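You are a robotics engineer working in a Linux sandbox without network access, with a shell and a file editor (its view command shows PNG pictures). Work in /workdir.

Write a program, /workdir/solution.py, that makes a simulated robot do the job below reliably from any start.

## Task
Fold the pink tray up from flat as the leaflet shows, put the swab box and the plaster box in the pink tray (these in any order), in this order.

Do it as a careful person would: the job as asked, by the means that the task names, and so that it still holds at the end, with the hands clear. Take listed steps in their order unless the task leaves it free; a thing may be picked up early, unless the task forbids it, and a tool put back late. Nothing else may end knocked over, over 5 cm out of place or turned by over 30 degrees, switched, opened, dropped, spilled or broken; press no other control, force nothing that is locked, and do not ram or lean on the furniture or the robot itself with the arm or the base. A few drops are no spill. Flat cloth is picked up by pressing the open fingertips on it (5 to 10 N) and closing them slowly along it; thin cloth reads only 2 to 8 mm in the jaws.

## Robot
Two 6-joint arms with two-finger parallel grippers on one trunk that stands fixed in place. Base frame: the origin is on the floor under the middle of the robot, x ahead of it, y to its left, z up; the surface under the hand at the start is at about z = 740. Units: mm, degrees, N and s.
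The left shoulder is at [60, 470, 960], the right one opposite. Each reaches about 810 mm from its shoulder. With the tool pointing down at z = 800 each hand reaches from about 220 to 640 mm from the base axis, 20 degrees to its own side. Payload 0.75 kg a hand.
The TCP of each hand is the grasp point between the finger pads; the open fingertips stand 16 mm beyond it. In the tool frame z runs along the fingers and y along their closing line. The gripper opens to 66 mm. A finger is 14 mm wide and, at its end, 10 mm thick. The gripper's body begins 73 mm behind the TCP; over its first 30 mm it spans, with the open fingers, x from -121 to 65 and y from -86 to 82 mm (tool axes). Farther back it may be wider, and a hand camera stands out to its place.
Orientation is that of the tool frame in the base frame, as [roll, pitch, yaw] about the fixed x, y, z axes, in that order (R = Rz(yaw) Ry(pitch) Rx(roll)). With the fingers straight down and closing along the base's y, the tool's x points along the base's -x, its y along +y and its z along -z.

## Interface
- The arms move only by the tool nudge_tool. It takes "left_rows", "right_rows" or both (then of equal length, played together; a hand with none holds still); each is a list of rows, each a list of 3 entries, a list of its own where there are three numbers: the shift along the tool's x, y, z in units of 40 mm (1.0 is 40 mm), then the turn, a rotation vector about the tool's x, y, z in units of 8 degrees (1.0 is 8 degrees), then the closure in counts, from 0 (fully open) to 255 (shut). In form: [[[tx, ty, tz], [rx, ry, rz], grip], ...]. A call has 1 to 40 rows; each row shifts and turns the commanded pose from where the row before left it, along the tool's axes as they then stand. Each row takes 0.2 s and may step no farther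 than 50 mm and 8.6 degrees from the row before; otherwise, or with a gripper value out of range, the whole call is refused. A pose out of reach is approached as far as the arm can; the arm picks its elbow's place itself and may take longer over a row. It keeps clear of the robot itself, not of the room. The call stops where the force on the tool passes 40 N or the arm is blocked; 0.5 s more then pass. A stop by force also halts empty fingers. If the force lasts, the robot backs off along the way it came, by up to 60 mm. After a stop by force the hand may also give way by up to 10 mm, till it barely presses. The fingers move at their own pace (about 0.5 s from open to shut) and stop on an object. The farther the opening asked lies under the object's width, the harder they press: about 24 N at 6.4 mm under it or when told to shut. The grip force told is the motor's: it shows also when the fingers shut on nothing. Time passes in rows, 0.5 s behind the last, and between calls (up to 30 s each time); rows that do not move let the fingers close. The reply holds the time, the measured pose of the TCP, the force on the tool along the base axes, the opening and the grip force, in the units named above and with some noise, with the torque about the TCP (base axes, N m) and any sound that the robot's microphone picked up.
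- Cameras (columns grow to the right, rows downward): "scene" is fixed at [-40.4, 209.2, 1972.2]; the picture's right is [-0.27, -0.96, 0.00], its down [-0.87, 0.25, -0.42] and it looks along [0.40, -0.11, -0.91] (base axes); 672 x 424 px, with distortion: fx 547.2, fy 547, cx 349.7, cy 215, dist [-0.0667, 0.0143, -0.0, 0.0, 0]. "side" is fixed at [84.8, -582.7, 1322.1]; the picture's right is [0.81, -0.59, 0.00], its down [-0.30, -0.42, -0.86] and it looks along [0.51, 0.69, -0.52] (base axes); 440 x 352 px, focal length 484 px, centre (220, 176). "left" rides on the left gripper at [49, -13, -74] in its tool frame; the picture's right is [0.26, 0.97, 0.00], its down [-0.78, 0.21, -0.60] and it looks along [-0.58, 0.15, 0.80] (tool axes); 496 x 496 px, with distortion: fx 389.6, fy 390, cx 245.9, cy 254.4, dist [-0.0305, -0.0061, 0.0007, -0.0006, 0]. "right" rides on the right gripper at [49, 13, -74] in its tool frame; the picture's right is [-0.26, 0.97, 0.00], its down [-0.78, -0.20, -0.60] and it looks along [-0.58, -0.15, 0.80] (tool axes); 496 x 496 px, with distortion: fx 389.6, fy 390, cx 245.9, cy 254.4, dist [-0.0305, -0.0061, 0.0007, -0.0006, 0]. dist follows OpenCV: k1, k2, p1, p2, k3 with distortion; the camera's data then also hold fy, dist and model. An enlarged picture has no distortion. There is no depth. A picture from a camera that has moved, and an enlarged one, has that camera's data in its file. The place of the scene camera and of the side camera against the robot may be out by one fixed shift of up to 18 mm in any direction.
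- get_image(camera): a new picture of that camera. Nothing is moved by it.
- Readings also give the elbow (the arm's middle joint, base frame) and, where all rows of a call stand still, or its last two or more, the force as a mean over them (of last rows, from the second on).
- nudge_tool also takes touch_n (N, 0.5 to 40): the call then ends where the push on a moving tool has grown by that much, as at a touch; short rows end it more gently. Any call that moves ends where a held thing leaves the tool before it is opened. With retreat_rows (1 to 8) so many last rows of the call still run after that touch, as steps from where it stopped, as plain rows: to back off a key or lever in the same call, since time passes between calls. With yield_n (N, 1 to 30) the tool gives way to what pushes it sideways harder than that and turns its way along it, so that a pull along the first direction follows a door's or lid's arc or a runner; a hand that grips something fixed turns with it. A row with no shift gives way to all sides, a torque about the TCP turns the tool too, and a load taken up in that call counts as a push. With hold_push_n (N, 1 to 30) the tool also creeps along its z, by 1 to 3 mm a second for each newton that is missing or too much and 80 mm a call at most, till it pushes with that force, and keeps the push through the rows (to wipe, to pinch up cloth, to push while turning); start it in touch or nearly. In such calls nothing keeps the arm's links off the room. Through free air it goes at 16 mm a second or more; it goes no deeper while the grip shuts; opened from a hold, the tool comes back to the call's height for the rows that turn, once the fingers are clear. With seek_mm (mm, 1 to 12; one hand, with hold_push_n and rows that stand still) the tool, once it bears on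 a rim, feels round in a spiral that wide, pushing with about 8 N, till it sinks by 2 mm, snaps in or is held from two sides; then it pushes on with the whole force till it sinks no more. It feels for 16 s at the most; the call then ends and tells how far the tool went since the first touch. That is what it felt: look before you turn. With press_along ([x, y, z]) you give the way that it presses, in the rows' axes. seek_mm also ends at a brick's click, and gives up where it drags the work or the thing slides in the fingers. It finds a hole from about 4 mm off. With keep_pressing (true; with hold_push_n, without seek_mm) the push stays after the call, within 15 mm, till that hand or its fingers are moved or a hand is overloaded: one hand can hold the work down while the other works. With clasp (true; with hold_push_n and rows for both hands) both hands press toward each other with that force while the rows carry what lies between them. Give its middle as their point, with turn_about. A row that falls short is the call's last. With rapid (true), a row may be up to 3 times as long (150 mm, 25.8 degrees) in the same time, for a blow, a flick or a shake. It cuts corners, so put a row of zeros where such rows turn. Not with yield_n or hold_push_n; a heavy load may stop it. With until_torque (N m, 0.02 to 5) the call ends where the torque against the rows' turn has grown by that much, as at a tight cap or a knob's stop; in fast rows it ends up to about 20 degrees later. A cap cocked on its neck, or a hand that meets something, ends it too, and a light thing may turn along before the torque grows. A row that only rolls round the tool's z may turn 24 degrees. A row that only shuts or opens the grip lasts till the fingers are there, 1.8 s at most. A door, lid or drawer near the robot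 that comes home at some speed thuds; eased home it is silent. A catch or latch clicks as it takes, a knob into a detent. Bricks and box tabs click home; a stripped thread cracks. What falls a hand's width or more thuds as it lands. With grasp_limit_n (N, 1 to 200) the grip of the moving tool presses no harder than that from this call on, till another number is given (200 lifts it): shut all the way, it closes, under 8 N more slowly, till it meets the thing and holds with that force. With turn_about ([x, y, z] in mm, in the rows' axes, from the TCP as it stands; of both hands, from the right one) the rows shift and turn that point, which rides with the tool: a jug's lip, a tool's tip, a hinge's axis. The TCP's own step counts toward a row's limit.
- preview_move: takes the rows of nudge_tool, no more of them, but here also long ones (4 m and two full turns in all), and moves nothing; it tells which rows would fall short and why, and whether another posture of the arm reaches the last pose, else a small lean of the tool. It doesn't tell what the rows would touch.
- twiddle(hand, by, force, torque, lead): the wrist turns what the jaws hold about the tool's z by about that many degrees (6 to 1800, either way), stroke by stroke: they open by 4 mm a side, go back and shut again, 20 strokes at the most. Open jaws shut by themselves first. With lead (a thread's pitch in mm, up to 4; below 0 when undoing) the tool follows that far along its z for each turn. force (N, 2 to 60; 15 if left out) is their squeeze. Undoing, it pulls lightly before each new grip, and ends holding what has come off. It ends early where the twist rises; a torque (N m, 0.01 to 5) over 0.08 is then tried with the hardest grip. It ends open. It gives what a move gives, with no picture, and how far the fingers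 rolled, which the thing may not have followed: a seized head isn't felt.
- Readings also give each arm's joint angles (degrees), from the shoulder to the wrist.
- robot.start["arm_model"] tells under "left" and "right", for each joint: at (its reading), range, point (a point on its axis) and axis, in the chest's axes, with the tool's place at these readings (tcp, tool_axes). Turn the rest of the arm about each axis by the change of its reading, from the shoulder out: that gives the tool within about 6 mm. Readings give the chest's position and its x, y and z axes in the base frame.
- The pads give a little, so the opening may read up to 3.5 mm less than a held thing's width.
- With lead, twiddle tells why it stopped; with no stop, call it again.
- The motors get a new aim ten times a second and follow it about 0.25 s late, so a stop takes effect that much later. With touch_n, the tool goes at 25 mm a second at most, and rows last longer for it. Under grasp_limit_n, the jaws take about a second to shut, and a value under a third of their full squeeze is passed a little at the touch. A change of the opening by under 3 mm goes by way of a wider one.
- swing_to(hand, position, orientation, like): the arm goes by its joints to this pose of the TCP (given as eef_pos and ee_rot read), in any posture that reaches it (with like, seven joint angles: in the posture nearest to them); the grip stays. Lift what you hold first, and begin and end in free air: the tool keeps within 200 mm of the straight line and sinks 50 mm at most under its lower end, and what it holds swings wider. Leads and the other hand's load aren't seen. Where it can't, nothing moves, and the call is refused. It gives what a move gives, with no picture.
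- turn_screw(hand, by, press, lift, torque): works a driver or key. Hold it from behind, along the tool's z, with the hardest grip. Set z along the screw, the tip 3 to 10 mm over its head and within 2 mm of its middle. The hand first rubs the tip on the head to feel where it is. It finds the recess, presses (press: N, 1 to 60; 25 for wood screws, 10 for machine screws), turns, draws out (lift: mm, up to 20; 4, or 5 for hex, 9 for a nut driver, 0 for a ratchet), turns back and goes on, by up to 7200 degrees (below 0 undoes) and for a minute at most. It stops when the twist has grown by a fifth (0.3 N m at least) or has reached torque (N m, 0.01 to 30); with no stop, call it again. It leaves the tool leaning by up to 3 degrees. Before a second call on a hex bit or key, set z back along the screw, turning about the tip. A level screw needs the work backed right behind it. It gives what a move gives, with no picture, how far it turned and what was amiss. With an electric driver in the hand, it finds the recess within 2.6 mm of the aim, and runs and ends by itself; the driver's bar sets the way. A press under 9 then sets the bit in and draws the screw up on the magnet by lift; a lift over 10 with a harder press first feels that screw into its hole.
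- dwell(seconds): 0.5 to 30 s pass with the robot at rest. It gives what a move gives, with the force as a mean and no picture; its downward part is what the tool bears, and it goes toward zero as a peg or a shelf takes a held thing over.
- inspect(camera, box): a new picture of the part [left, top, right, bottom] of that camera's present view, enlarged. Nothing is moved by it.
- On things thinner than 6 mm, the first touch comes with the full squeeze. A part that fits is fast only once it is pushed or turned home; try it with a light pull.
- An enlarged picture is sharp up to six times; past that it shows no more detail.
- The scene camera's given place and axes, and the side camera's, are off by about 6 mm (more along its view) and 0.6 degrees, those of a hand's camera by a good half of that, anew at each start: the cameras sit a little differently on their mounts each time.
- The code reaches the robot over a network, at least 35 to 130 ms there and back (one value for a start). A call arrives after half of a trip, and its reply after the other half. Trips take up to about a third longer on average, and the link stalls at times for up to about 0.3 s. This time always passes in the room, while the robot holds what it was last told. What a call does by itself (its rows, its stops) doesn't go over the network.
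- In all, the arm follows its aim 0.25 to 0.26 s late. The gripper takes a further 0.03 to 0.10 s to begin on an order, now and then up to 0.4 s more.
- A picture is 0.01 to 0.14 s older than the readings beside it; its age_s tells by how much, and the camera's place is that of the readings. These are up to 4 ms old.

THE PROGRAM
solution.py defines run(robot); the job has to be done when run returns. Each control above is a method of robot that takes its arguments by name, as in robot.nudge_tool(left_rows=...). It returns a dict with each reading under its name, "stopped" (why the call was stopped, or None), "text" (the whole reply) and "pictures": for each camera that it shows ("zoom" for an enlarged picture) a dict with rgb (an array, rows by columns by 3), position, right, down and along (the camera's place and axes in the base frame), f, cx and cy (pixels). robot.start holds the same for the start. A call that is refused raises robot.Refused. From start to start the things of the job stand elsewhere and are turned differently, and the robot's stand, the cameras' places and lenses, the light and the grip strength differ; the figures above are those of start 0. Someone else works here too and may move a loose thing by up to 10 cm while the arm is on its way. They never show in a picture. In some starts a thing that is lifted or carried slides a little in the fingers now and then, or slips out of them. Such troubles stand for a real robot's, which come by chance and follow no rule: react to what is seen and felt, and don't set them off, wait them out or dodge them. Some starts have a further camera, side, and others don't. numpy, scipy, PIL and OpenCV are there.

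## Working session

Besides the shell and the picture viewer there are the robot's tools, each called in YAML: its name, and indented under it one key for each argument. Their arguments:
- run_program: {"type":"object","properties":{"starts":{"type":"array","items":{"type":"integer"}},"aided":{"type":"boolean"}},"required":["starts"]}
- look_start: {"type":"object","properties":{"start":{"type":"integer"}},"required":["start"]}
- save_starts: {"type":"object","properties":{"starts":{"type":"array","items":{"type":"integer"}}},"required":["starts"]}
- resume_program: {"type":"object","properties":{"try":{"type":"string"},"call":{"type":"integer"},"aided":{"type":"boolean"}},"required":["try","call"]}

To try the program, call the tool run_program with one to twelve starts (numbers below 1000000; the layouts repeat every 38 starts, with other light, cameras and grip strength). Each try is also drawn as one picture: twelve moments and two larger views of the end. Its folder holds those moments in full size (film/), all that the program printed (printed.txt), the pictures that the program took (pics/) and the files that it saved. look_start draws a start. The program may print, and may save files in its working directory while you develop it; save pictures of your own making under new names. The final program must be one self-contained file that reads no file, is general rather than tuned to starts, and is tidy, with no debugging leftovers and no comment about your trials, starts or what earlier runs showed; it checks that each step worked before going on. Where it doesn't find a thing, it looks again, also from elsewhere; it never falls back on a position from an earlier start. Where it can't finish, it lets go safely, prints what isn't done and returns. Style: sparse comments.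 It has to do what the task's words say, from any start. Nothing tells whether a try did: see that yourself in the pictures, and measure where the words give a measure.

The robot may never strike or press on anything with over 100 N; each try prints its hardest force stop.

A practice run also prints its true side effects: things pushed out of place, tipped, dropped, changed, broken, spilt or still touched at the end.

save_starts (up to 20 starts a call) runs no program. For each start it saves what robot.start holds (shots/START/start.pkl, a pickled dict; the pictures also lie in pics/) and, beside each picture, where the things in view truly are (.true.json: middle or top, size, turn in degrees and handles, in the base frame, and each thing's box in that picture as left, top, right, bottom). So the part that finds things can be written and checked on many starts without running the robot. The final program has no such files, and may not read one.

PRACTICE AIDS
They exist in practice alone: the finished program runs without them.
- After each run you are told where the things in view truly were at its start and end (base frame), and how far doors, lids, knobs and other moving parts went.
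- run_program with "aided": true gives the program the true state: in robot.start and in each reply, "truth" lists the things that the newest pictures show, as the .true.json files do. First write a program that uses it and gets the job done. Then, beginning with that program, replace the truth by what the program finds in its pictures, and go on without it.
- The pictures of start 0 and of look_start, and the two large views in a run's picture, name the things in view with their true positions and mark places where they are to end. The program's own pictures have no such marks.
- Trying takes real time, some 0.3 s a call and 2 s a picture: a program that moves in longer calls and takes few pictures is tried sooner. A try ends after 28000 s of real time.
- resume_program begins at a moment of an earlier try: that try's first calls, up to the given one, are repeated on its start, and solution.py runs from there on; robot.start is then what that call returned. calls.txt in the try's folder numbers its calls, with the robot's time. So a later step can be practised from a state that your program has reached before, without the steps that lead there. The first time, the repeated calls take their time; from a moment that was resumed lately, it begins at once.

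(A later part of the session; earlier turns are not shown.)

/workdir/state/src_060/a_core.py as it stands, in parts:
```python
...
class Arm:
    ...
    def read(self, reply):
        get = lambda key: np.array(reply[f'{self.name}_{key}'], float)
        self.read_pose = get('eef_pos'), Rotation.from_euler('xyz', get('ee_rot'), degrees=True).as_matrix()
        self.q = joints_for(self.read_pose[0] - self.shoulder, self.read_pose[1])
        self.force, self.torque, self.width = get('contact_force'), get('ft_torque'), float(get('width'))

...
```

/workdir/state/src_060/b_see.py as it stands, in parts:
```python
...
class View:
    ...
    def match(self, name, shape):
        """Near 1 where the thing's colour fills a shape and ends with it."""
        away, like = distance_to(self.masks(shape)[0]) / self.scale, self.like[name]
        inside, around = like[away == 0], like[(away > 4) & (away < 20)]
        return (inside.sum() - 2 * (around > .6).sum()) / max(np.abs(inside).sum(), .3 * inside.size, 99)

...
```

```bash
cd /workdir && for d in runs/058_start* runs/060_start*; do echo -n "${d#runs/} "; grep -h "fold_wall" $d/calls.log | awk '{print}' | python -c "
import sys,re
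L=sys.stdin.read().strip().split('\n')
for a,b in zip(L[::2],L[1::2]):
    m=re.match(r'\d+ \S+ (\w\[.*?\] e\[.*?\] F\[.*?\]).*\| \[.*?\] \[(\S+) (\S+) (\S+) (\S+) (\S+) (\S+)',a); n=re.search(r'\| \[.*?\] \[(\S+) (\S+)',b)
    if m: print(m[1],m[2],m[3],'ears',m[4],m[6],'->',n[1],n[2],end=' || ')
print()
"; done
```

```text
058_start11 l[-29 -38 14] e[0 -1 6] F[11 9 -24] 156 0 ears -44 0 -> 83 0 || l[-28 42 16] e[-1 5 13] F[10 7 -21] 83 152 ears -33 -31 -> 83 82 || 
058_start15 r[28 -39 14] e[-1 -3 6] F[-12 11 -23] 155 0 ears -39 0 -> 83 0 || r[28 42 16] e[1 5 13] F[-8 6 -19] 83 151 ears -32 -28 -> 83 79 || 
058_start2 r[31 -39 14] e[2 -3 5] F[-11 11 -24] 156 0 ears -45 0 -> 83 0 || r[28 45 16] e[1 7 13] F[-9 5 -20] 83 149 ears -33 -25 -> 83 79 || 
058_start28 r[28 -38 14] e[-0 -1 6] F[-10 8 -21] 156 0 ears -46 0 -> 83 0 || r[28 43 17] e[1 6 14] F[-9 7 -20] 83 152 ears -32 -29 -> 83 80 || 
058_start29 
058_start3 l[-29 -39 13] e[-0 -2 5] F[5 7 -19] 158 0 ears -52 0 -> 83 0 || l[-30 42 16] e[-3 5 13] F[8 7 -21] 83 153 ears -32 -33 -> 83 82 || 
058_start31 l[-29 -39 14] e[-1 -2 6] F[8 9 -22] 155 1 ears -42 0 -> 83 1 || l[-28 43 17] e[-1 5 13] F[8 5 -20] 83 152 ears -32 -31 -> 83 81 || 
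058_start6 r[29 -41 13] e[-0 -5 5] F[-10 10 -22] 0 158 ears 1 -52 -> 0 83 || r[30 44 16] e[3 7 13] F[-9 4 -18] 151 83 ears -28 -32 -> 147 83 || 
060_start1 r[29 -38 14] e[0 -1 6] F[-10 11 -22] 158 1 ears -50 0 -> 83 1 || r[30 42 16] e[3 5 13] F[-9 6 -19] 83 150 ears -33 -27 -> 83 80 || 
060_start10 l[-29 -38 13] e[-1 -1 4] F[5 7 -20] 161 0 ears -62 0 -> 83 0 || l[-29 42 17] e[-2 5 14] F[9 7 -20] 83 152 ears -33 -32 -> 83 81 || 
060_start2 r[28 -38 14] e[-0 -2 6] F[-11 9 -23] 156 0 ears -43 0 -> 83 0 || r[29 43 17] e[2 6 14] F[-10 5 -20] 83 152 ears -33 -29 -> 83 80 || 
060_start28 r[29 -39 14] e[0 -2 5] F[-10 9 -22] 157 0 ears -48 0 -> 83 0 || r[28 44 17] e[1 6 14] F[-9 7 -19] 83 149 ears -32 -25 -> 83 79 || 
060_start29 l[-27 -39 17] e[-0 -0 0] F[1 1 -4] 150 1 ears -38 1 -> 82 149 || l[-26 88 83] e[1 3 8] F[-2 -4 0] 82 79 ears -20 -13 -> 82 156 || 
060_start6 r[28 -39 14] e[-1 -2 5] F[-9 11 -22] 0 158 ears 0 -50 -> 0 83 || r[29 43 16] e[2 6 13] F[-9 6 -20] 152 83 ears -29 -33 -> 80 83 || 
060_start7 r[29 -39 14] e[1 -2 6] F[-8 9 -22] 156 1 ears -45 0 -> 83 1 || r[28 44 16] e[1 7 13] F[-7 6 -19] 83 149 ears -33 -24 -> 83 79 || 
060_start9 r[30 -38 14] e[1 -1 5] F[-10 8 -24] 158 0 ears -51 0 -> 83 0 || r[30 44 16] e[3 6 13] F[-10 5 -21] 83 152 ears -33 -32 -> 83 81 || 
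```

```bash
cd /workdir && for d in runs/057_start* runs/058_start* runs/060_start*; do echo -n "${d#runs/} "; grep -h -E "straighten" $d/calls.log | sed -E 's/.*\| \[[^]]*\] \[(\S+ \S+ \S+ \S+ \S+ \S+).*/\1 |/' | head -4 | tr '\n' ' ';  grep -h -m3 -E "roll_(flap|along)" $d/calls.log | tail -1 | sed -E 's/.*\| \[[^]]*\] \[(\S+ \S+ \S+ \S+ \S+ \S+).*/ roll: \1/'; done
```

```text
057_start2 78 92 83 90 87 89 | 78 81 83 90 87 89 | 92 81 83 90 87 89 | 83 81 83 90 87 89 |  roll: 83 80 83 90 87 89
057_start22 78 92 87 86 87 90 | 78 80 87 86 87 90 | 92 80 87 86 87 90 | 83 80 87 86 87 90 |  roll: 83 80 87 86 87 90
057_start3 67 92 92 88 86 88 | 67 82 92 88 86 88 | 92 82 92 88 86 88 | 82 82 92 88 86 88 |  roll: 82 82 92 88 86 88
057_start30 79 92 91 87 91 92 | 79 80 91 87 91 92 | 92 80 91 87 91 92 | 83 80 91 87 91 92 |  roll: 83 80 91 86 91 92
057_start4 79 92 90 88 90 91 | 79 80 90 88 90 91 | 92 80 90 88 90 91 | 83 80 90 88 90 90 |  roll: 83 80 90 88 90 90
057_start9 73 92 80 92 86 90 | 73 81 80 92 86 90 | 92 81 80 92 86 90 | 83 81 80 92 86 90 |  roll: 83 81 79 92 85 90
058_start11 79 92 91 86 91 91 | 79 81 91 86 91 91 | 92 81 91 86 91 91 | 83 81 91 86 91 91 |  roll: 83 81 91 86 90 91
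058_start15 72 92 84 90 88 90 | 72 80 84 90 88 90 | 92 80 84 90 88 90 | 81 80 84 90 88 90 |  roll: 81 80 84 90 88 89
058_start2 77 92 84 88 88 88 | 77 79 84 88 88 88 | 92 79 84 88 88 88 | 82 79 84 88 88 88 |  roll: 82 79 84 87 88 88
058_start28 77 92 86 90 91 90 | 77 80 86 90 91 90 | 92 80 86 90 91 90 | 83 80 86 90 91 90 |  roll: 82 80 86 90 91 90
058_start29 058_start3 72 92 91 86 90 89 | 72 81 91 86 90 89 | 92 81 91 86 90 89 | 83 81 91 86 90 89 |  roll: 82 81 91 86 90 89
058_start31 73 92 92 88 88 88 | 73 81 92 88 88 88 | 92 81 92 88 88 88 | 82 81 92 88 88 88 |  roll: 82 81 92 88 88 88
058_start6 060_start1 79 92 90 92 91 91 | 79 80 90 92 91 91 | 92 80 90 92 91 91 | 84 80 90 92 91 91 |  roll: 84 80 89 92 91 91
060_start10 79 92 90 88 91 88 | 79 81 90 88 91 88 | 92 81 90 88 91 88 | 84 81 90 88 91 88 |  roll: 84 80 89 88 90 88
060_start2 76 92 84 90 88 91 | 76 80 84 90 88 91 | 92 80 84 90 88 91 | 82 80 84 90 88 91 |  roll: 82 80 83 90 87 90
060_start28 77 92 84 90 87 91 | 77 79 84 90 87 91 | 92 79 84 90 87 91 | 83 79 84 90 87 91 |  roll: 83 79 84 90 87 91
060_start29 78 92 89 86 92 89 | 78 88 89 86 92 89 | 92 88 89 86 92 89 | 83 88 89 86 92 89 |  roll: 83 88 89 86 92 89
060_start6 92 78 89 88 91 87 | 80 78 89 88 91 87 | 80 92 89 88 91 87 | 80 83 89 88 91 87 |  roll: 80 83 88 88 91 87
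060_start7 77 92 88 90 90 92 | 77 79 88 90 90 92 | 92 79 88 90 90 92 | 83 79 88 90 90 92 |  roll: 83 79 88 90 89 92
060_start9 64 92 89 91 88 90 | 64 81 89 91 88 90 | 92 81 89 91 88 90 | 84 81 89 91 88 90 |  roll: 83 81 89 91 88 90
```

```bash
cd /workdir && ls && wc -l src/* && cat src/c_work.py
```

```text
__pycache__
cal.py
core.py
dev.py
full_aided.py
job.py
lib0.py
mot.py
pics
prog.py
runs
see.py
shots
solution.py
spy.py
src
start0
state
tools
view
vis0.py
  303 src/a_core.py
  445 src/b_see.py
  675 src/c_work.py
 1423 total
# ---------------------------------------------------------------- strokes

BENCH_X, GRIP_DEPTH, CARRY = 382, 17, 72
FOOT = np.array([HALF_LENGTH, 0, CARD / 2])

# Place and stance of a finger that pins the blank while a box is slid off it.
ASIDE = 70, -35, -90, 15, -8

# A flap as it rolls over: outer wall, top, inner wall; the finger's reach along it, lean, jaws' slack and push.
ROLL = np.array([(33, 50, 11, 32, -2, 60, 0), (58, 50, 10, 32, 6, 60, 0), (80, 50, 10, 32, 10, 60, 0),
                 (88, 58, 10, 32, 2, 60, 0), (89, 80, 11, 32, 1, 30, 0), (89, 97, 16, 32, 1, 12, 0),
                 (89, 103, 30, 33, 1, 4, 0), (90, 102, 45, 40, 0, 1, 0), (89, 100, 56, 49, 1, 0, 0)], float)

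# Until one side is shut the ears stand high and would keep the top half folded, so shut fingers crease it on them.
SHUT = -60
FIRST_ROLL = np.r_[[(33, 50, 11, 32, -2, SHUT, 0), (58, 50, 10, 32, 6, SHUT, 0), (80, 50, 10, 32, 14, SHUT, 0),
                    (86, 58, 10, 32, 18, SHUT, 0), (87, 80, 10, 32, 18, SHUT, 13), (88, 100, 10, 32, 18, SHUT, 17),
                    (88, 86, 8, 32, 3, SHUT, 4), (88, 83, 8, 32, -4, -28, 0), (88, 83, 9, 32, -4, -7, 0),
                    (88, 84, 10, 32, -3, 14, 0)], ROLL[-4:]]


def slope(angle):
    return np.array([cos(angle), 0, sin(angle)])


def inward(tray):
    """The tool's axis toward the tray's middle while a hand works on a flap."""
    return np.sign(-tray.axes[:, 0] @ tray.tool(90)[:, 1]) * Y


class Hands:
    def __init__(self, body, eyes):
        self.body, self.eyes, self.move = body, eyes, body.move
        self.unseen = np.zeros(6)

    def other(self, arm):
        return self.body.on(-arm.side)

    def let_go(self):
        for _ in range(4):
            try:
                for arm in self.body.arms:
                    arm.forget()
                for arm in sorted(self.body.arms, key=lambda arm: bool(arm.pin)):
                    if arm.opening > 0 and arm.point()[2] < TABLE + 90:
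                        arm.line(opening=66)
                        arm.wait(3)
                    arm.rise(90, 8)
                    self.move()
                return self.eyes.park()
            except Trouble as trouble:
                print(f'Backing off: {trouble}')
        raise Trouble('the hands do not come free')

    def press(self, arms, force, height):
        for _ in range(6):
            for arm in arms:
                at = corner(arm.pose(arm.aim)[1])
                arm.line(np.r_[arm.point(at, arm.aim)[:2], arm.point(at)[2] - .5], at=at, push=-force * Z, rows=4, step=3)
            self.move()
            if min(arm.point()[2] for arm in arms) < TABLE + height - 20:
                break
            if all(arm.force[2] > .6 * force and abs(arm.point()[2] - arm.point(q=arm.aim)[2]) < 2 for arm in arms):
                return
        raise Trouble('the fingers do not feel what they should press on')

    def slide(self, arms, start, goal, force):
        """Moves what the fingertips press on from one pose to another."""
        at = {arm: corner(arm.pose(arm.aim)[1]) for arm in arms}
        spot = {arm: Frame(start).local(arm.point(at[arm])) for arm in arms}
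        load, lag = dict.fromkeys(arms, force), dict.fromkeys(arms, 0 * Z)
        steps = int(max(np.linalg.norm(Frame(goal)(*p) - Frame(start)(*p)) for p in spot.values()) / 6) + 1
        last, jolts = Frame(start), 0
        for k in np.r_[.2, .5, 1:steps + 1, steps, steps]:
            frame = Frame(start[:3] + (goal[:3] - start[:3]) * k / steps)
            for arm in arms:
                way, behind = ((f(*spot[arm]) - arm.point(at[arm])) * [1, 1, 0] for f in (frame, last))
                lag[arm] = np.clip(lag[arm] + .4 * behind, -5, 5)
                load[arm] += np.clip(.5 * (1.2 * force - arm.force[2]), -5, 3)
                push = -load[arm] * Z + min(k + .5, 1.5) * .35 * force * way / (np.linalg.norm(way) + 1)
                arm.line(frame(*spot[arm]) + lag[arm], at=at[arm], push=push, rows=2)
            if not self.move('force' if jolts < 2 else None):
                jolts, load, lag = jolts + 1, dict.fromkeys(arms, force), dict.fromkeys(arms, 0 * Z)
            last = frame

    def drag(self, goal):
        tray, arms = self.eyes.tray, self.body.arms
        span = 52 if tray[3:].max() > 45 else 95
        for arm in arms:
            frame, tool = Frame(tray, arm.side), Frame(LEVEL, arm.side).tool(-90, 20, -8)
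            arm.swing(frame(span, 0, 85), tool, corner(tool), 0)
            arm.line(frame(span, 0, 8), at=corner(tool), step=10)
        self.move()
        self.press(arms, 10, CARD)
        first = [arm.q for arm in arms]
        self.slide(arms, tray, goal, 7.5)
        for arm, q in zip(arms, first):
            self.eyes.touches[arm] += [q, arm.q]
        tray[:3] = goal

    def hold(self, arm, u, v, force, *stance):
        """Pins the tray's floor; gives the tray's frame as the other arm will meet it."""
        tray = Frame(self.eyes.tray, arm.side)
        tool = tray.tool(*stance)
        at = corner(tool)
        arm.swing(tray(u, v, 85), tool, at, 0)
        arm.line(tray(u, v, 12), at=at, step=12)
        arm.line(tray(u, v, CARD), at=at, step=3)
        arm.wait(1)
        arm.line(push=-force * Z, rows=5)
        self.move()
        if arm.point(at)[2] > TABLE + 12:
            raise Trouble('the holding finger does not reach the floor')
        arm.pin = arm.aim, arm.push
        return Frame(tray.pose + 2.7 * unit((tray.origin - arm.shoulder) * [1, 1, 0]), -arm.side)

    def lift_edge(self, arm, edge, tool, at, start, end, preload, aside=0, brace=4):
        """Presses the shut fingers against a cut edge and carries it up; edge(angle) is its point and direction."""
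        point, way = edge(start)
        out, height = unit(way * [1, 1, 0]), point[2] - TABLE
        below = min(height + 1.5, 16) * Z
        arm.swing(np.r_[point[:2], TABLE + 80] + 9 * out, tool(start), at, 0)
        self.move()
        arm.line(point - below + 9 * out + 11 * Z, at=at, step=12)
        arm.line(point - below + 6.5 * out, at=at, step=3)
        arm.wait(1)
        self.move()
        if height < 12:
            below = (point - arm.point(at)) * Z
        arm.line(point - below, at=at, step=2, push=aside - preload * way)
        arm.wait(1)
        self.other(arm).line(push=self.other(arm).push + brace * out - .7 * aside, rows=3)
        self.move()
        for a in np.r_[start + np.arange(1, 14, 1.4), np.arange(start + 15, end, 3), end]:
            point, way = edge(a)
            arm.line(point - below, tool(a), at, push=(aside - preload * way) * np.clip((80 - a) / 45, 0, 1))
            if start < 28 and len(arm.plan) == 14:
                self.move()
        arm.wait(1)
        self.move()

    @staticmethod
    def wall_edge(tray, end, u):
        def edge(a, radius=WALL):
            way = np.array([0, end * cos(a), sin(a)])
            return tray.world([u, end * HALF_WIDTH, CARD / 2] + radius * way), tray.axes @ way
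        return edge

    def lift_wall(self, arm, end, preload):
        holder = self.other(arm)
        tray = self.hold(holder, 16, 3, 19, -105, 35, -10) if end > 0 else self.hold(holder, 8, 15, 19, -60, 41, 15)
        edge = self.wall_edge(tray, end, 16 if end > 0 else 12)

        def tool(a):
            return tray.tool(-180, np.interp(a, [30, 80], [20 if end > 0 else 12, 24]), -3 * end)

        at = corner(tool(0), -edge(0)[1] - Z)
        self.lift_edge(arm, edge, tool, at, self.eyes.tray[WALLS[end]], 72, preload, -2 * tray.axes[:, 0], 8 + 1.5 * end)
        for a, radius in (62, 54), (48, 58), (35, 62):
            arm.line(edge(a, radius)[0], at=at, push=0 * Z, step=9)
        arm.rise(75)
        self.move()

    def fold_wall(self, arm, end, over):
        """Bends a raised wall far past upright, so that it springs back to upright."""
        tray, start = self.hold(self.other(arm), 38, -35 * end, 13, -180, 24), self.eyes.tray[WALLS[end]]
        edge, tool = self.wall_edge(tray, end, 32), tray.tool(-180, 16, -3 * end)
        at = corner(tool, -edge(0)[1] - Z)
        self.lift_edge(arm, edge, lambda a: tool, at, start, max(start + 18, 90), 2 * (start < 50))
        for a in np.linspace(95, over, 11):
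            arm.line(edge(a, 33)[0] + .8 * edge(a - 90)[1], tray.tool(-174, 16, end * (a - 110) / 6), at,
                     push=np.clip((a - 100) / 6, 0, 9) * edge(a + 90)[1])
        arm.wait(1)
        self.move()
        for a in np.linspace(over, 75, 7):
            arm.line(edge(a, 33 + (over - a) / 4)[0], at=at, push=np.clip((a - 130) / 6, 0, 9) * edge(a + 90)[1])
        arm.rise(75)
        self.move()

    def fold_ear(self, arm, end, over):
        tray, start = self.hold(self.other(arm), 48, -38 * end, 16, -180, 26), self.eyes.tray[EARS[end, arm.side]]

        def stance(a, height, gap=0):
            way = np.array([-sin(a), -end * cos(a), 0])
            tool = tray.tool(-90, 4 - 16 * way[0], np.clip(-15 * way[1], -11, 6 if end > 0 else 15))
            point = [EAR_HINGE + 42 * cos(a), end * (HALF_WIDTH - 42 * sin(a)), height] - (gap + .8) * way
            return tray.world(point), tool, corner(tool, .035 * tray.axes @ way)

        arm.swing(*stance(start, 85, 19), opening=0)
        arm.line(*stance(start, 60, 19), step=9)
        arm.line(*stance(start, 14, 16), step=6)
        self.move()
        for a in np.linspace(start, over, int((over - start) / 7) + 2):
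            arm.line(*stance(a, np.interp(a, [0, 40, 90, 165], [14, 17, 17, 8])), step=5)
            if len(arm.plan) > 13:
                self.move()
        arm.wait(1)
        self.move()
        for a in np.linspace(over, 60, 9):
            arm.line(*stance(a, 9))
        arm.rise(75)
        self.move()

    def straighten(self, arm):
        tray = self.hold(self.other(arm), 45, 0, 18, -180, 22)
        for end in 1, -1:
            tool = tray.tool(-90, 18, 4 * end)
            at = corner(tool, -end * tray.axes[:, 1]) * [1, 0, 1]
            clear = end * (HALF_WIDTH + WALL * cos(self.eyes.tray[WALLS[end]]) + 18)
            arm.swing(tray(45, clear, 75), tool, at, 0)
            arm.line(tray(45, clear, 34), at=at, step=7)
            arm.line(tray(45, 56 * end, 34), at=at, step=4)
            arm.wait(1)
            self.move()
            arm.line(tray(45, 83 * end, 34), at=at, step=7)
            arm.rise(75)
            self.move()

    def lift_flap(self, arm, preload):
        tray, rest = self.hold(self.other(arm), -5, 0, 15, -180, 24), self.eyes.tray[FLAPS[arm.side]].cumsum()

        def edge(a):
            bent = rest + [np.interp(a, [0, 30, 75], [0, 17, 27]), np.interp(a, [0, 30, 75], [0, 24, 66]), a]
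            return tray(92.3 + PANELS @ cos(bent), 0, CARD / 2 + PANELS @ sin(bent)), tray.axes @ slope(bent[2])

        out, tool = tray.axes[:, 0], tray.tool(90, -4)
        at = corner(tool, -out) * [0, 1, 1]
        self.lift_edge(arm, edge, lambda a: tool, at, 0, 75 - rest[2], preload)
        arm.line(edge(58 - rest[2])[0] + 14 * out, at=at, push=0 * Z, step=5)
        arm.rise(85)
        self.move()

    @staticmethod
    def reach(arm, tray, point, lean, opening, thickness=8.5, heading=90, **pace):
        """Places the tip of the finger that is nearer the tray's middle."""
        arm.line(tray.world(point), tray.tool(heading, lean), TIP + inward(tray) * (opening / 2 + thickness), opening, **pace)

    def roll_along(self, arm, tray, path):
        for before, after in zip(path, path[1:]):
            for outer, top, inner, along, lean, slack, force in np.linspace(before, after, 5)[1:]:
                way, apex = outer + top + inner, FOOT + PANELS[0] * slope(outer)
                heel = (way > 180 - lean) * (17 if slack == SHUT else 8.5)
                point = apex + PANELS[1] * slope(outer + top) + (along - heel) * slope(way) + .8 * slope(way - 90)
                opening = np.clip((apex - point) @ slope(-lean) + .8 + slack, 0, 66)
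                self.reach(arm, tray, point, lean, opening, 8.5 - heel, push=-force * Z)
            self.move('left the tool')

    def roll_flap(self, arm, path):
        """A fingertip rolls a lifted flap over the ears and down into the tray."""
        tray, path = self.hold(self.other(arm), 44, 0, 15, -180, 24), path.copy()
        far, high = flap_edge(self.eyes.tray[FLAPS[arm.side]])
        low = max(high - 12, 8)
        arm.swing(tray(HALF_LENGTH + far + 14, 0, 85), tray.tool(72, 12), TIP + 8.5 * inward(tray), 0)
        self.move()
        self.reach(arm, tray, [HALF_LENGTH + far + 14, 0, low], 12, 0, heading=72, step=7)
        self.reach(arm, tray, [HALF_LENGTH + far - 4, 0, low], 12, 0, heading=72, step=4)
        self.move()
        radius, first = np.hypot(far, high), np.degrees(np.arctan2(high, far))
        for k in np.linspace(0, 1, 12)[1:]:
            lean, edge = 12 - 14 * k, (radius + k * (min(radius, 83) - radius)) * slope(first + 4 + k * (58 - first))
            self.reach(arm, tray, HALF_LENGTH * X + edge - (12 - k) * slope(90 - lean), lean,
                       66 * np.clip(1.5 * k - .5, 0, 1) * (path[0, 5] > 0), heading=72 + 18 * k)
        self.move()
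        self.roll_along(arm, tray, path[:2])

        # The finger sticks where it has met the card; the rest of the path has to suit that place.
        seen = self.eyes.flap_in_hand(arm, (55, 56, 11))
        outer = seen[FLAPS[arm.side][0]]
        if outer < 38:
            raise Trouble('the flap does not rise with the finger')
        finger = Frame(seen, arm.side).local(arm.point(TIP + inward(tray) * (arm.width / 2 + 8.5)))
        along = np.linalg.norm((finger - FOOT - PANELS[0] * slope(outer) - PANELS[1] * slope(outer + 56))[::2])
        path[2:-1, 3] += np.clip(along - 31, -10, 4)
        self.roll_along(arm, tray, path[1:])
        self.pinch_flap(arm, tray)

    def close_flap(self, arm):
        """Straddles a flap that has sprung half open again and closes it between both fingers."""
        tray, start = self.hold(self.other(arm), 50, 0, 15, -180, 26), self.eyes.tray[FLAPS[arm.side][0]]
        at = TIP - 31 * inward(tray)
        arc = [np.maximum(FOOT + 48 * slope(a) - 11 * Z, 3 * Z) for a in np.linspace(start, 88, 12)]
        arm.swing(tray(arc[0][0] + 8, 0, 90), tray.tool(90, 13), at, 62)
        arm.line(tray.world(arc[0] + 8 * X), at=at, step=7)
        self.move()
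        for point in arc:
            arm.line(tray.world(point), at=at, step=4)
        self.move()
        self.reach(arm, tray, FOOT + [-27, 0, 47], 15, 29, 0, rows=7)
        self.move()
        self.roll_along(arm, tray, ROLL[-4:] * [1, 1, 1, 1, 1, 0, 0])
        self.pinch_flap(arm, tray)

    def pinch_flap(self, arm, tray):
        """Pinches a rolled flap's two walls together and strokes them down till the tabs click."""
< truncated lines 322-383 >
...   (tray(slot, 0, height + CARD), tray.tool(-90, 0, -lean)))

    def lower(self, arm, point, tool, short=GRIP_DEPTH + 3):
        arm.line(point + 12 * Z, tool, step=8)
        arm.line(point, step=4)
        arm.wait(1)
        self.move()
        if arm.point()[2] > point[2] + short:
            raise Trouble('something is in the way below the hand')

    def pack(self, name, arm, *grasp):
        box = self.eyes.boxes[name]
        point, tool = self.grasp_poses(box, *grasp)[0]
        take, put = self.grasp_poses(self.hover(arm, name, point + GRIP_DEPTH * Z, tool), *grasp)
        arm.line(take[0] + (GRIP_DEPTH + 14) * Z, take[1], step=8)
        self.move()
        self.lower(arm, *take, 8)
        arm.line(opening=24)
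        arm.wait(4)
        self.move()
        if arm.width < 31:
            raise Trouble(f'the fingers missed the {name}')
        try:
            arm.line(take[0] + CARRY * Z, step=9)
            self.move()
            arm.swing(put[0] + CARRY * Z, put[1])
            arm.wait(1)
            self.move()
            self.lower(arm, *put)
        except Trouble:
            arm.forget()
            if arm.width > 31:
                arm.rise(take[0][2] - TABLE + CARRY, 8)
                arm.swing(take[0] + CARRY * Z, take[1])
                self.lower(arm, *take)
            raise
        arm.line(opening=arm.width + 8)
        arm.wait(3)
        arm.rise(max(80, box[5] + 25), 7)
        self.move()


# ---------------------------------------------------------------- the job

# Room on the table for the flat blank and the fingers: least u, most u and most v, on the lifting arm's side.
WORK_ROOM = np.array([(-152, 152, 117), (-228, 228, 68), (-5, 48, 143)])
EASY = 52
SHIFTS = np.array(sorted(itertools.product(range(-200, 201, 10), repeat=2), key=np.linalg.norm)[3:])


class Job:
    def __init__(self, robot):
        self.body = Body(robot)
        self.eyes = Eyes(self.body)
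        self.hands = Hands(self.body, self.eyes)
        self.to_do = ['folding the tray'] + [f'packing the {name}' for name in BOXES]
        self.failures = []

    def attempt(self, stroke, *arguments):
        """Gives the trouble that ended a stroke early, if any."""
        try:
            stroke(*arguments)
        except Trouble as trouble:
            print(f'{stroke.__name__}: {trouble}')
            self.hands.let_go()
            return trouble

    def distrust(self, arm, tool):
        """A way of handling a box costs more each time that it has failed."""
        return 12 * sum(arm is other and np.abs(tool - tried).max() < .3 for other, tried in self.failures)

    def look_round(self):
        self.eyes.follow_tray()
        self.eyes.survey()

    def choose_bench(self):
        """The place for the folding: within both arms' reach and clear of the things on either side."""
        offset = np.mean([arm.errors[12:14] for arm in self.body.arms], 0)
        band = MAP[np.abs(MAP[:, 0, 0] - offset[0] - BENCH_X - 30) < 110]
        crowd = np.minimum(self.eyes.cluttered(band + 50 * Z).sum(0), 6)

        def cost(y):
            return crowd @ np.exp((200 - np.abs(band[0, :, 1] - offset[1] - y)) / 35) + (y / 40) ** 2

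        y = min(np.r_[-85:-19:5, 20:91:5], key=cost)
        self.bench, self.lifter = np.r_[offset + [BENCH_X, y], -90], self.body.on(-y)

    def room(self, box, tray):
        u, v = Frame(tray, self.lifter.side).local(footprint(box)).T[:2, :, None]
        return np.max([WORK_ROOM[:, 0] - u, u - WORK_ROOM[:, 1], np.abs(v) - WORK_ROOM[:, 2]], 0).min()

    def taken(self, points, name):
        """Which points lie in the other box or in the tray's walls."""
        other = next(box for key, box in self.eyes.boxes.items() if key != name)
        hit = (np.abs(Frame(other).local(points)[:, :2]) < other[3:5] / 2).all(1)
        if self.eyes.tray[3:].max() < 45:
            return hit
        reach = np.abs(Frame(self.eyes.tray).local(points)[:, :2])
        return hit | ((reach < [HALF_LENGTH + 4, HALF_WIDTH + 6]).all(1) & (reach > [INSIDE - 1, HALF_WIDTH - 3]).any(1))

    def slides(self, name, good):
        """Free places that are good and that a box can slide to, nearest first."""
        box = self.eyes.boxes[name]

        def blocked(box):
            points = footprint(box, 4)
            return (self.taken(points, name) | self.eyes.cluttered(points)).sum()

        for shift in SHIFTS:
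            goal = box + np.r_[shift, np.zeros(4)]
            path = np.linspace(box, goal, int(np.linalg.norm(shift) / 15) + 2)
            if not blocked(goal) and max(map(blocked, path)) <= blocked(box) and good(goal):
                yield goal

    def crowds_holder(self, arm, point, tool):
        holder = self.hands.other(arm)
        tray = Frame(self.eyes.tray, holder.side)
        held = holder.outline(tray(*ASIDE[:2], 0), tray.tool(*ASIDE[2:]))
        return np.linalg.norm(held - arm.outline(point, tool)[:, None], axis=2).min() < 75

    def shift_box(self, name, good):
        box, ways = self.eyes.boxes[name], []
        on_blank = self.eyes.tray[3:].max() < 45 and self.room(box, self.eyes.tray) < -4
        for goal in itertools.islice(self.slides(name, good), 6):
            tops = [Frame(place)(0, 0, box[5]) for place in (box, goal)]
            for arm, bearing, heading in itertools.product(self.body.arms, range(-90, 91, 45), range(-120, 121, 30)):
                way = arm.shoulder - tops[0]
                frame = Frame([0, 0, np.degrees(np.arctan2(way[1], way[0])) + bearing])
                for lean in range(6, 47, 5):
                    tool = frame.tool(heading - bearing, lean)
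                    if all(arm.reaches(arm.solve(top, tool, give=0), 5) for top in tops):
                        cost = lean + (abs(heading) + abs(bearing)) / 20 + np.linalg.norm(goal - box) / 4
                        cost += sum(self.eyes.risk(top, tool) for top in tops) + self.distrust(arm, tool)
                        if not (on_blank and any(self.crowds_holder(arm, top, tool) for top in tops)):
                            ways.append((cost, arm, tool, goal))
                        break
        if ways:
            _, arm, tool, goal = min(ways, key=lambda way: way[0])
            if self.attempt(self.hands.slide_box, name, arm, tool, goal, on_blank):
                self.failures.append((arm, tool))
            self.look_round()
        return bool(ways)

    def clear_room(self, tray, margin=0):
        for _ in range(8):
            in_way = [name for name, box in self.eyes.boxes.items() if self.room(box, tray) < margin]
            if not any(self.shift_box(name, lambda box: self.room(box, tray) > margin + wish)
                       for wish in (10, 4) for name in in_way):
                return

    def bring_to_bench(self):
        for _ in range(8):
            self.clear_room(self.bench, 4)
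            miss = self.eyes.tray[:3] - self.bench
            if -5 < miss[0] < 8 and abs(miss[1]) < 15 and abs(miss[2]) < 4 and self.eyes.touches[self.lifter]:
                return
            self.attempt(self.hands.drag, self.bench)
            self.look_round()
        raise Trouble('the blank does not stay where it can be folded')

    def stroke(self, stroke, *arguments, scans=(), peek=None):
        """Clears the room for a stroke on the tray, makes it and sees what came of it."""
        if (np.abs(self.eyes.tray[:3] - self.bench) > [38, 35, 10]).any() or self.eyes.tray[0] < self.bench[0] - 9:
            self.bring_to_bench()
        if self.eyes.tray[WALLS[1]] < 45:
            self.clear_room(self.eyes.tray.copy(), -3)
        trouble, slant = self.attempt(stroke, *arguments), None
        if peek:
            arm, spot, heading = peek
            tray = Frame(self.eyes.tray, arm.side)
            self.eyes.aside(self.hands.other(arm))
            slant = self.eyes.peek(arm, tray(*spot), tray.tool(heading))
        self.eyes.follow_tray(scans, slant)
        if trouble:
            self.eyes.survey()
        if isinstance(trouble, OutOfReach):
            self.bring_to_bench()

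    def raise_wall(self, end):
        hinge, ears = WALLS[end], [EARS[end, side] for side in SIGNS]
        scans = [(hinge, np.arange(0, 101, 5))]
        peek = self.hands.other(self.lifter), (90, 60 * end, 0), -15
        preloads = itertools.cycle((4, 6, 3, 8, 5, 1) if end > 0 else (12, 10, 13, 8, 11, 6))
        over = 178 if end > 0 else 168
        for _ in range(10):
            angle = self.eyes.tray[hinge]
            if angle > (79 if over < 190 else 73):
                return
            if angle < 19:
                self.stroke(self.hands.lift_wall, self.lifter, end, next(preloads), scans=scans, peek=peek)
                continue
            over = min(over + (88 - angle) * (angle > 60), 192)
            self.stroke(self.hands.fold_wall, self.lifter, end, over, peek=peek,
                        scans=scans + [(ears, [(a, a) for a in range(-40, 11, 8)])])
        raise Trouble('a long wall does not stay up')

    def tuck_ear(self, side, end):
        hinge, over = EARS[end, side], 170
        for _ in range(5):
            angle = self.eyes.tray[hinge]
            if angle > 78:
                return
            over = min(over + (90 - angle) * (angle > 50), 184)
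            self.stroke(self.hands.fold_ear, self.body.on(side), end, over, scans=[(hinge, np.arange(-40, 131, 6))])
        raise Trouble('an ear does not stay in')

    def close_side(self, side):
        arm, hinges, clicks = self.body.on(side), FLAPS[side], self.body.clicks
        ears = [EARS[end, side] for end in SIGNS]
        look = dict(scans=[(hinges, FLAP_STATES)], peek=(arm, (140, 0, 0), 90))
        preloads = itertools.cycle((9, 7, 11, 5, 13))
        presses = [(86, 0, 14), (84, 30, 18), (84, -30, 18), (82, 0, 24), (88, 0, 24)]
        for _ in range(12):
            angles, clicked = self.eyes.tray[hinges], self.body.clicks >= clicks + 2
            closed = angles[0] > 76
            if closed and (clicked or not presses):
                self.eyes.tray[hinges + ears] = *FLAP_STATES[-1], 90, 90
                self.eyes.locked += hinges + ears
                return None if clicked else print('The tabs of one side were not heard to click home.')
            if closed:
                self.stroke(self.hands.seat_tabs, arm, *presses.pop(0), scans=look['scans'])
            elif angles[2] > 28:
                self.stroke(self.hands.close_flap, arm, **look)
            elif flap_edge(angles)[1] < 14:
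                self.stroke(self.hands.lift_flap, arm, next(preloads), **look)
            else:
                self.stroke(self.hands.roll_flap, arm, ROLL if self.eyes.locked else FIRST_ROLL, **look)
        raise Trouble('a side does not close')

    def fold(self):
        self.eyes.park()
        self.eyes.find_tray()
        self.eyes.gauge()
        for arm in self.body.arms:
            any(self.eyes.calibrate(arm, False) for _ in range(2))
        self.eyes.survey()
        self.choose_bench()
        for arm in self.body.arms:
            for _ in range(3):
                self.bring_to_bench()
                if self.eyes.calibrate(arm, True):
                    break
            else:
                raise Trouble(f'the {arm.name} camera does not make out the blank')
        self.bench[0] = BENCH_X + np.mean([arm.errors[12] for arm in self.body.arms])
        self.bring_to_bench()
        for end in SIGNS:
            self.raise_wall(end)
        for side, end in itertools.product((1, -1), repeat=2):
            self.tuck_ear(side, end)
        for _ in range(3):
            self.stroke(self.hands.straighten, self.lifter)
            if min(self.eyes.tray[list(WALLS.values())]) > 78:
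                break
        for side in self.lifter.side, -self.lifter.side:
            self.close_side(side)

    def stowed(self, name):
        box = self.eyes.boxes[name]
        return box[5] != ON_RIM[2] and self.eyes.within(footprint(box), 8).all()

    def slots(self, name):
        """Where along the tray a box and the fingers round it have room."""
        other = next(key for key in BOXES if key != name)
        if not self.stowed(other):
            return [-38, 38]
        u = Frame(self.eyes.tray).local(footprint(self.eyes.boxes[other]))[:, 0]
        gaps = (-INSIDE, u.min()), (u.max(), INSIDE)
        return [(low + high) / 2 for low, high in gaps if high - low > self.eyes.boxes[name][3] + 24]

    def grasps(self, name, box):
        """Ways to take a box and set it into the tray, each with its cost."""
        fingers = Frame(box).world(np.array(list(itertools.product((-47, -40, -33, 33, 40, 47), (-11, 11), [0]))))
        if box[5] < ON_RIM[2] and self.taken(fingers, name).any():
            return
        for arm, way, slot in itertools.product(self.body.arms, SIGNS, self.slots(name)):
            for lean in range(0, 36, 5):
                poses = self.hands.grasp_poses(box, way, lean, slot)
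                joints = [arm.solve(*pose, give=7) for pose in poses]
                if all(arm.reaches(q, 2) for q in joints):
                    tilts = [np.linalg.norm(turn_of(arm.pose(q)[1].T @ tool)) for q, (_, tool) in zip(joints, poses)]
                    cost = lean + 3 * sum(tilts) + self.eyes.risk(*poses[0]) + 12 * (slot * arm.side < 0)
                    yield cost + self.distrust(arm, poses[0][1]), arm, way, lean, slot

    def pack(self):
        self.look_round()
        for _ in range(12):
            outside = [name for name in BOXES if not self.stowed(name)]
            self.to_do = [f'packing the {name}' for name in outside]
            if not outside:
                return
            names = outside if self.slots(outside[0]) else [name for name in BOXES if name not in outside]
            ways = [(cost, name, *way) for name in names for cost, *way in self.grasps(name, self.eyes.boxes[name])]
            best = min(ways, key=lambda way: way[0], default=[np.inf])
            if best[0] > EASY and any(self.shift_box(name, lambda box: any(
                    way[0] < EASY - 8 for way in self.grasps(name, box))) for name in names):
                continue
            if not ways:
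                break
            _, name, arm, *grasp = best
            if self.attempt(self.hands.pack, name, arm, *grasp):
                self.eyes.fallen.add(name)
                self.failures.append((arm, self.hands.grasp_poses(self.eyes.boxes[name], *grasp)[0][1]))
            self.look_round()
        raise Trouble('a box cannot be brought into the tray')


def run(robot):
    job = Job(robot)
    try:
        job.fold()
        job.to_do.pop(0)
        job.pack()
        print('The tray is folded and holds both boxes.')
    except Trouble as trouble:
        print(f'Stopped because {trouble}. Not done: {", ".join(job.to_do)}.')
        try:
            job.hands.let_go()
        except Trouble as trouble:
            print(f'At the end {trouble}.')
```

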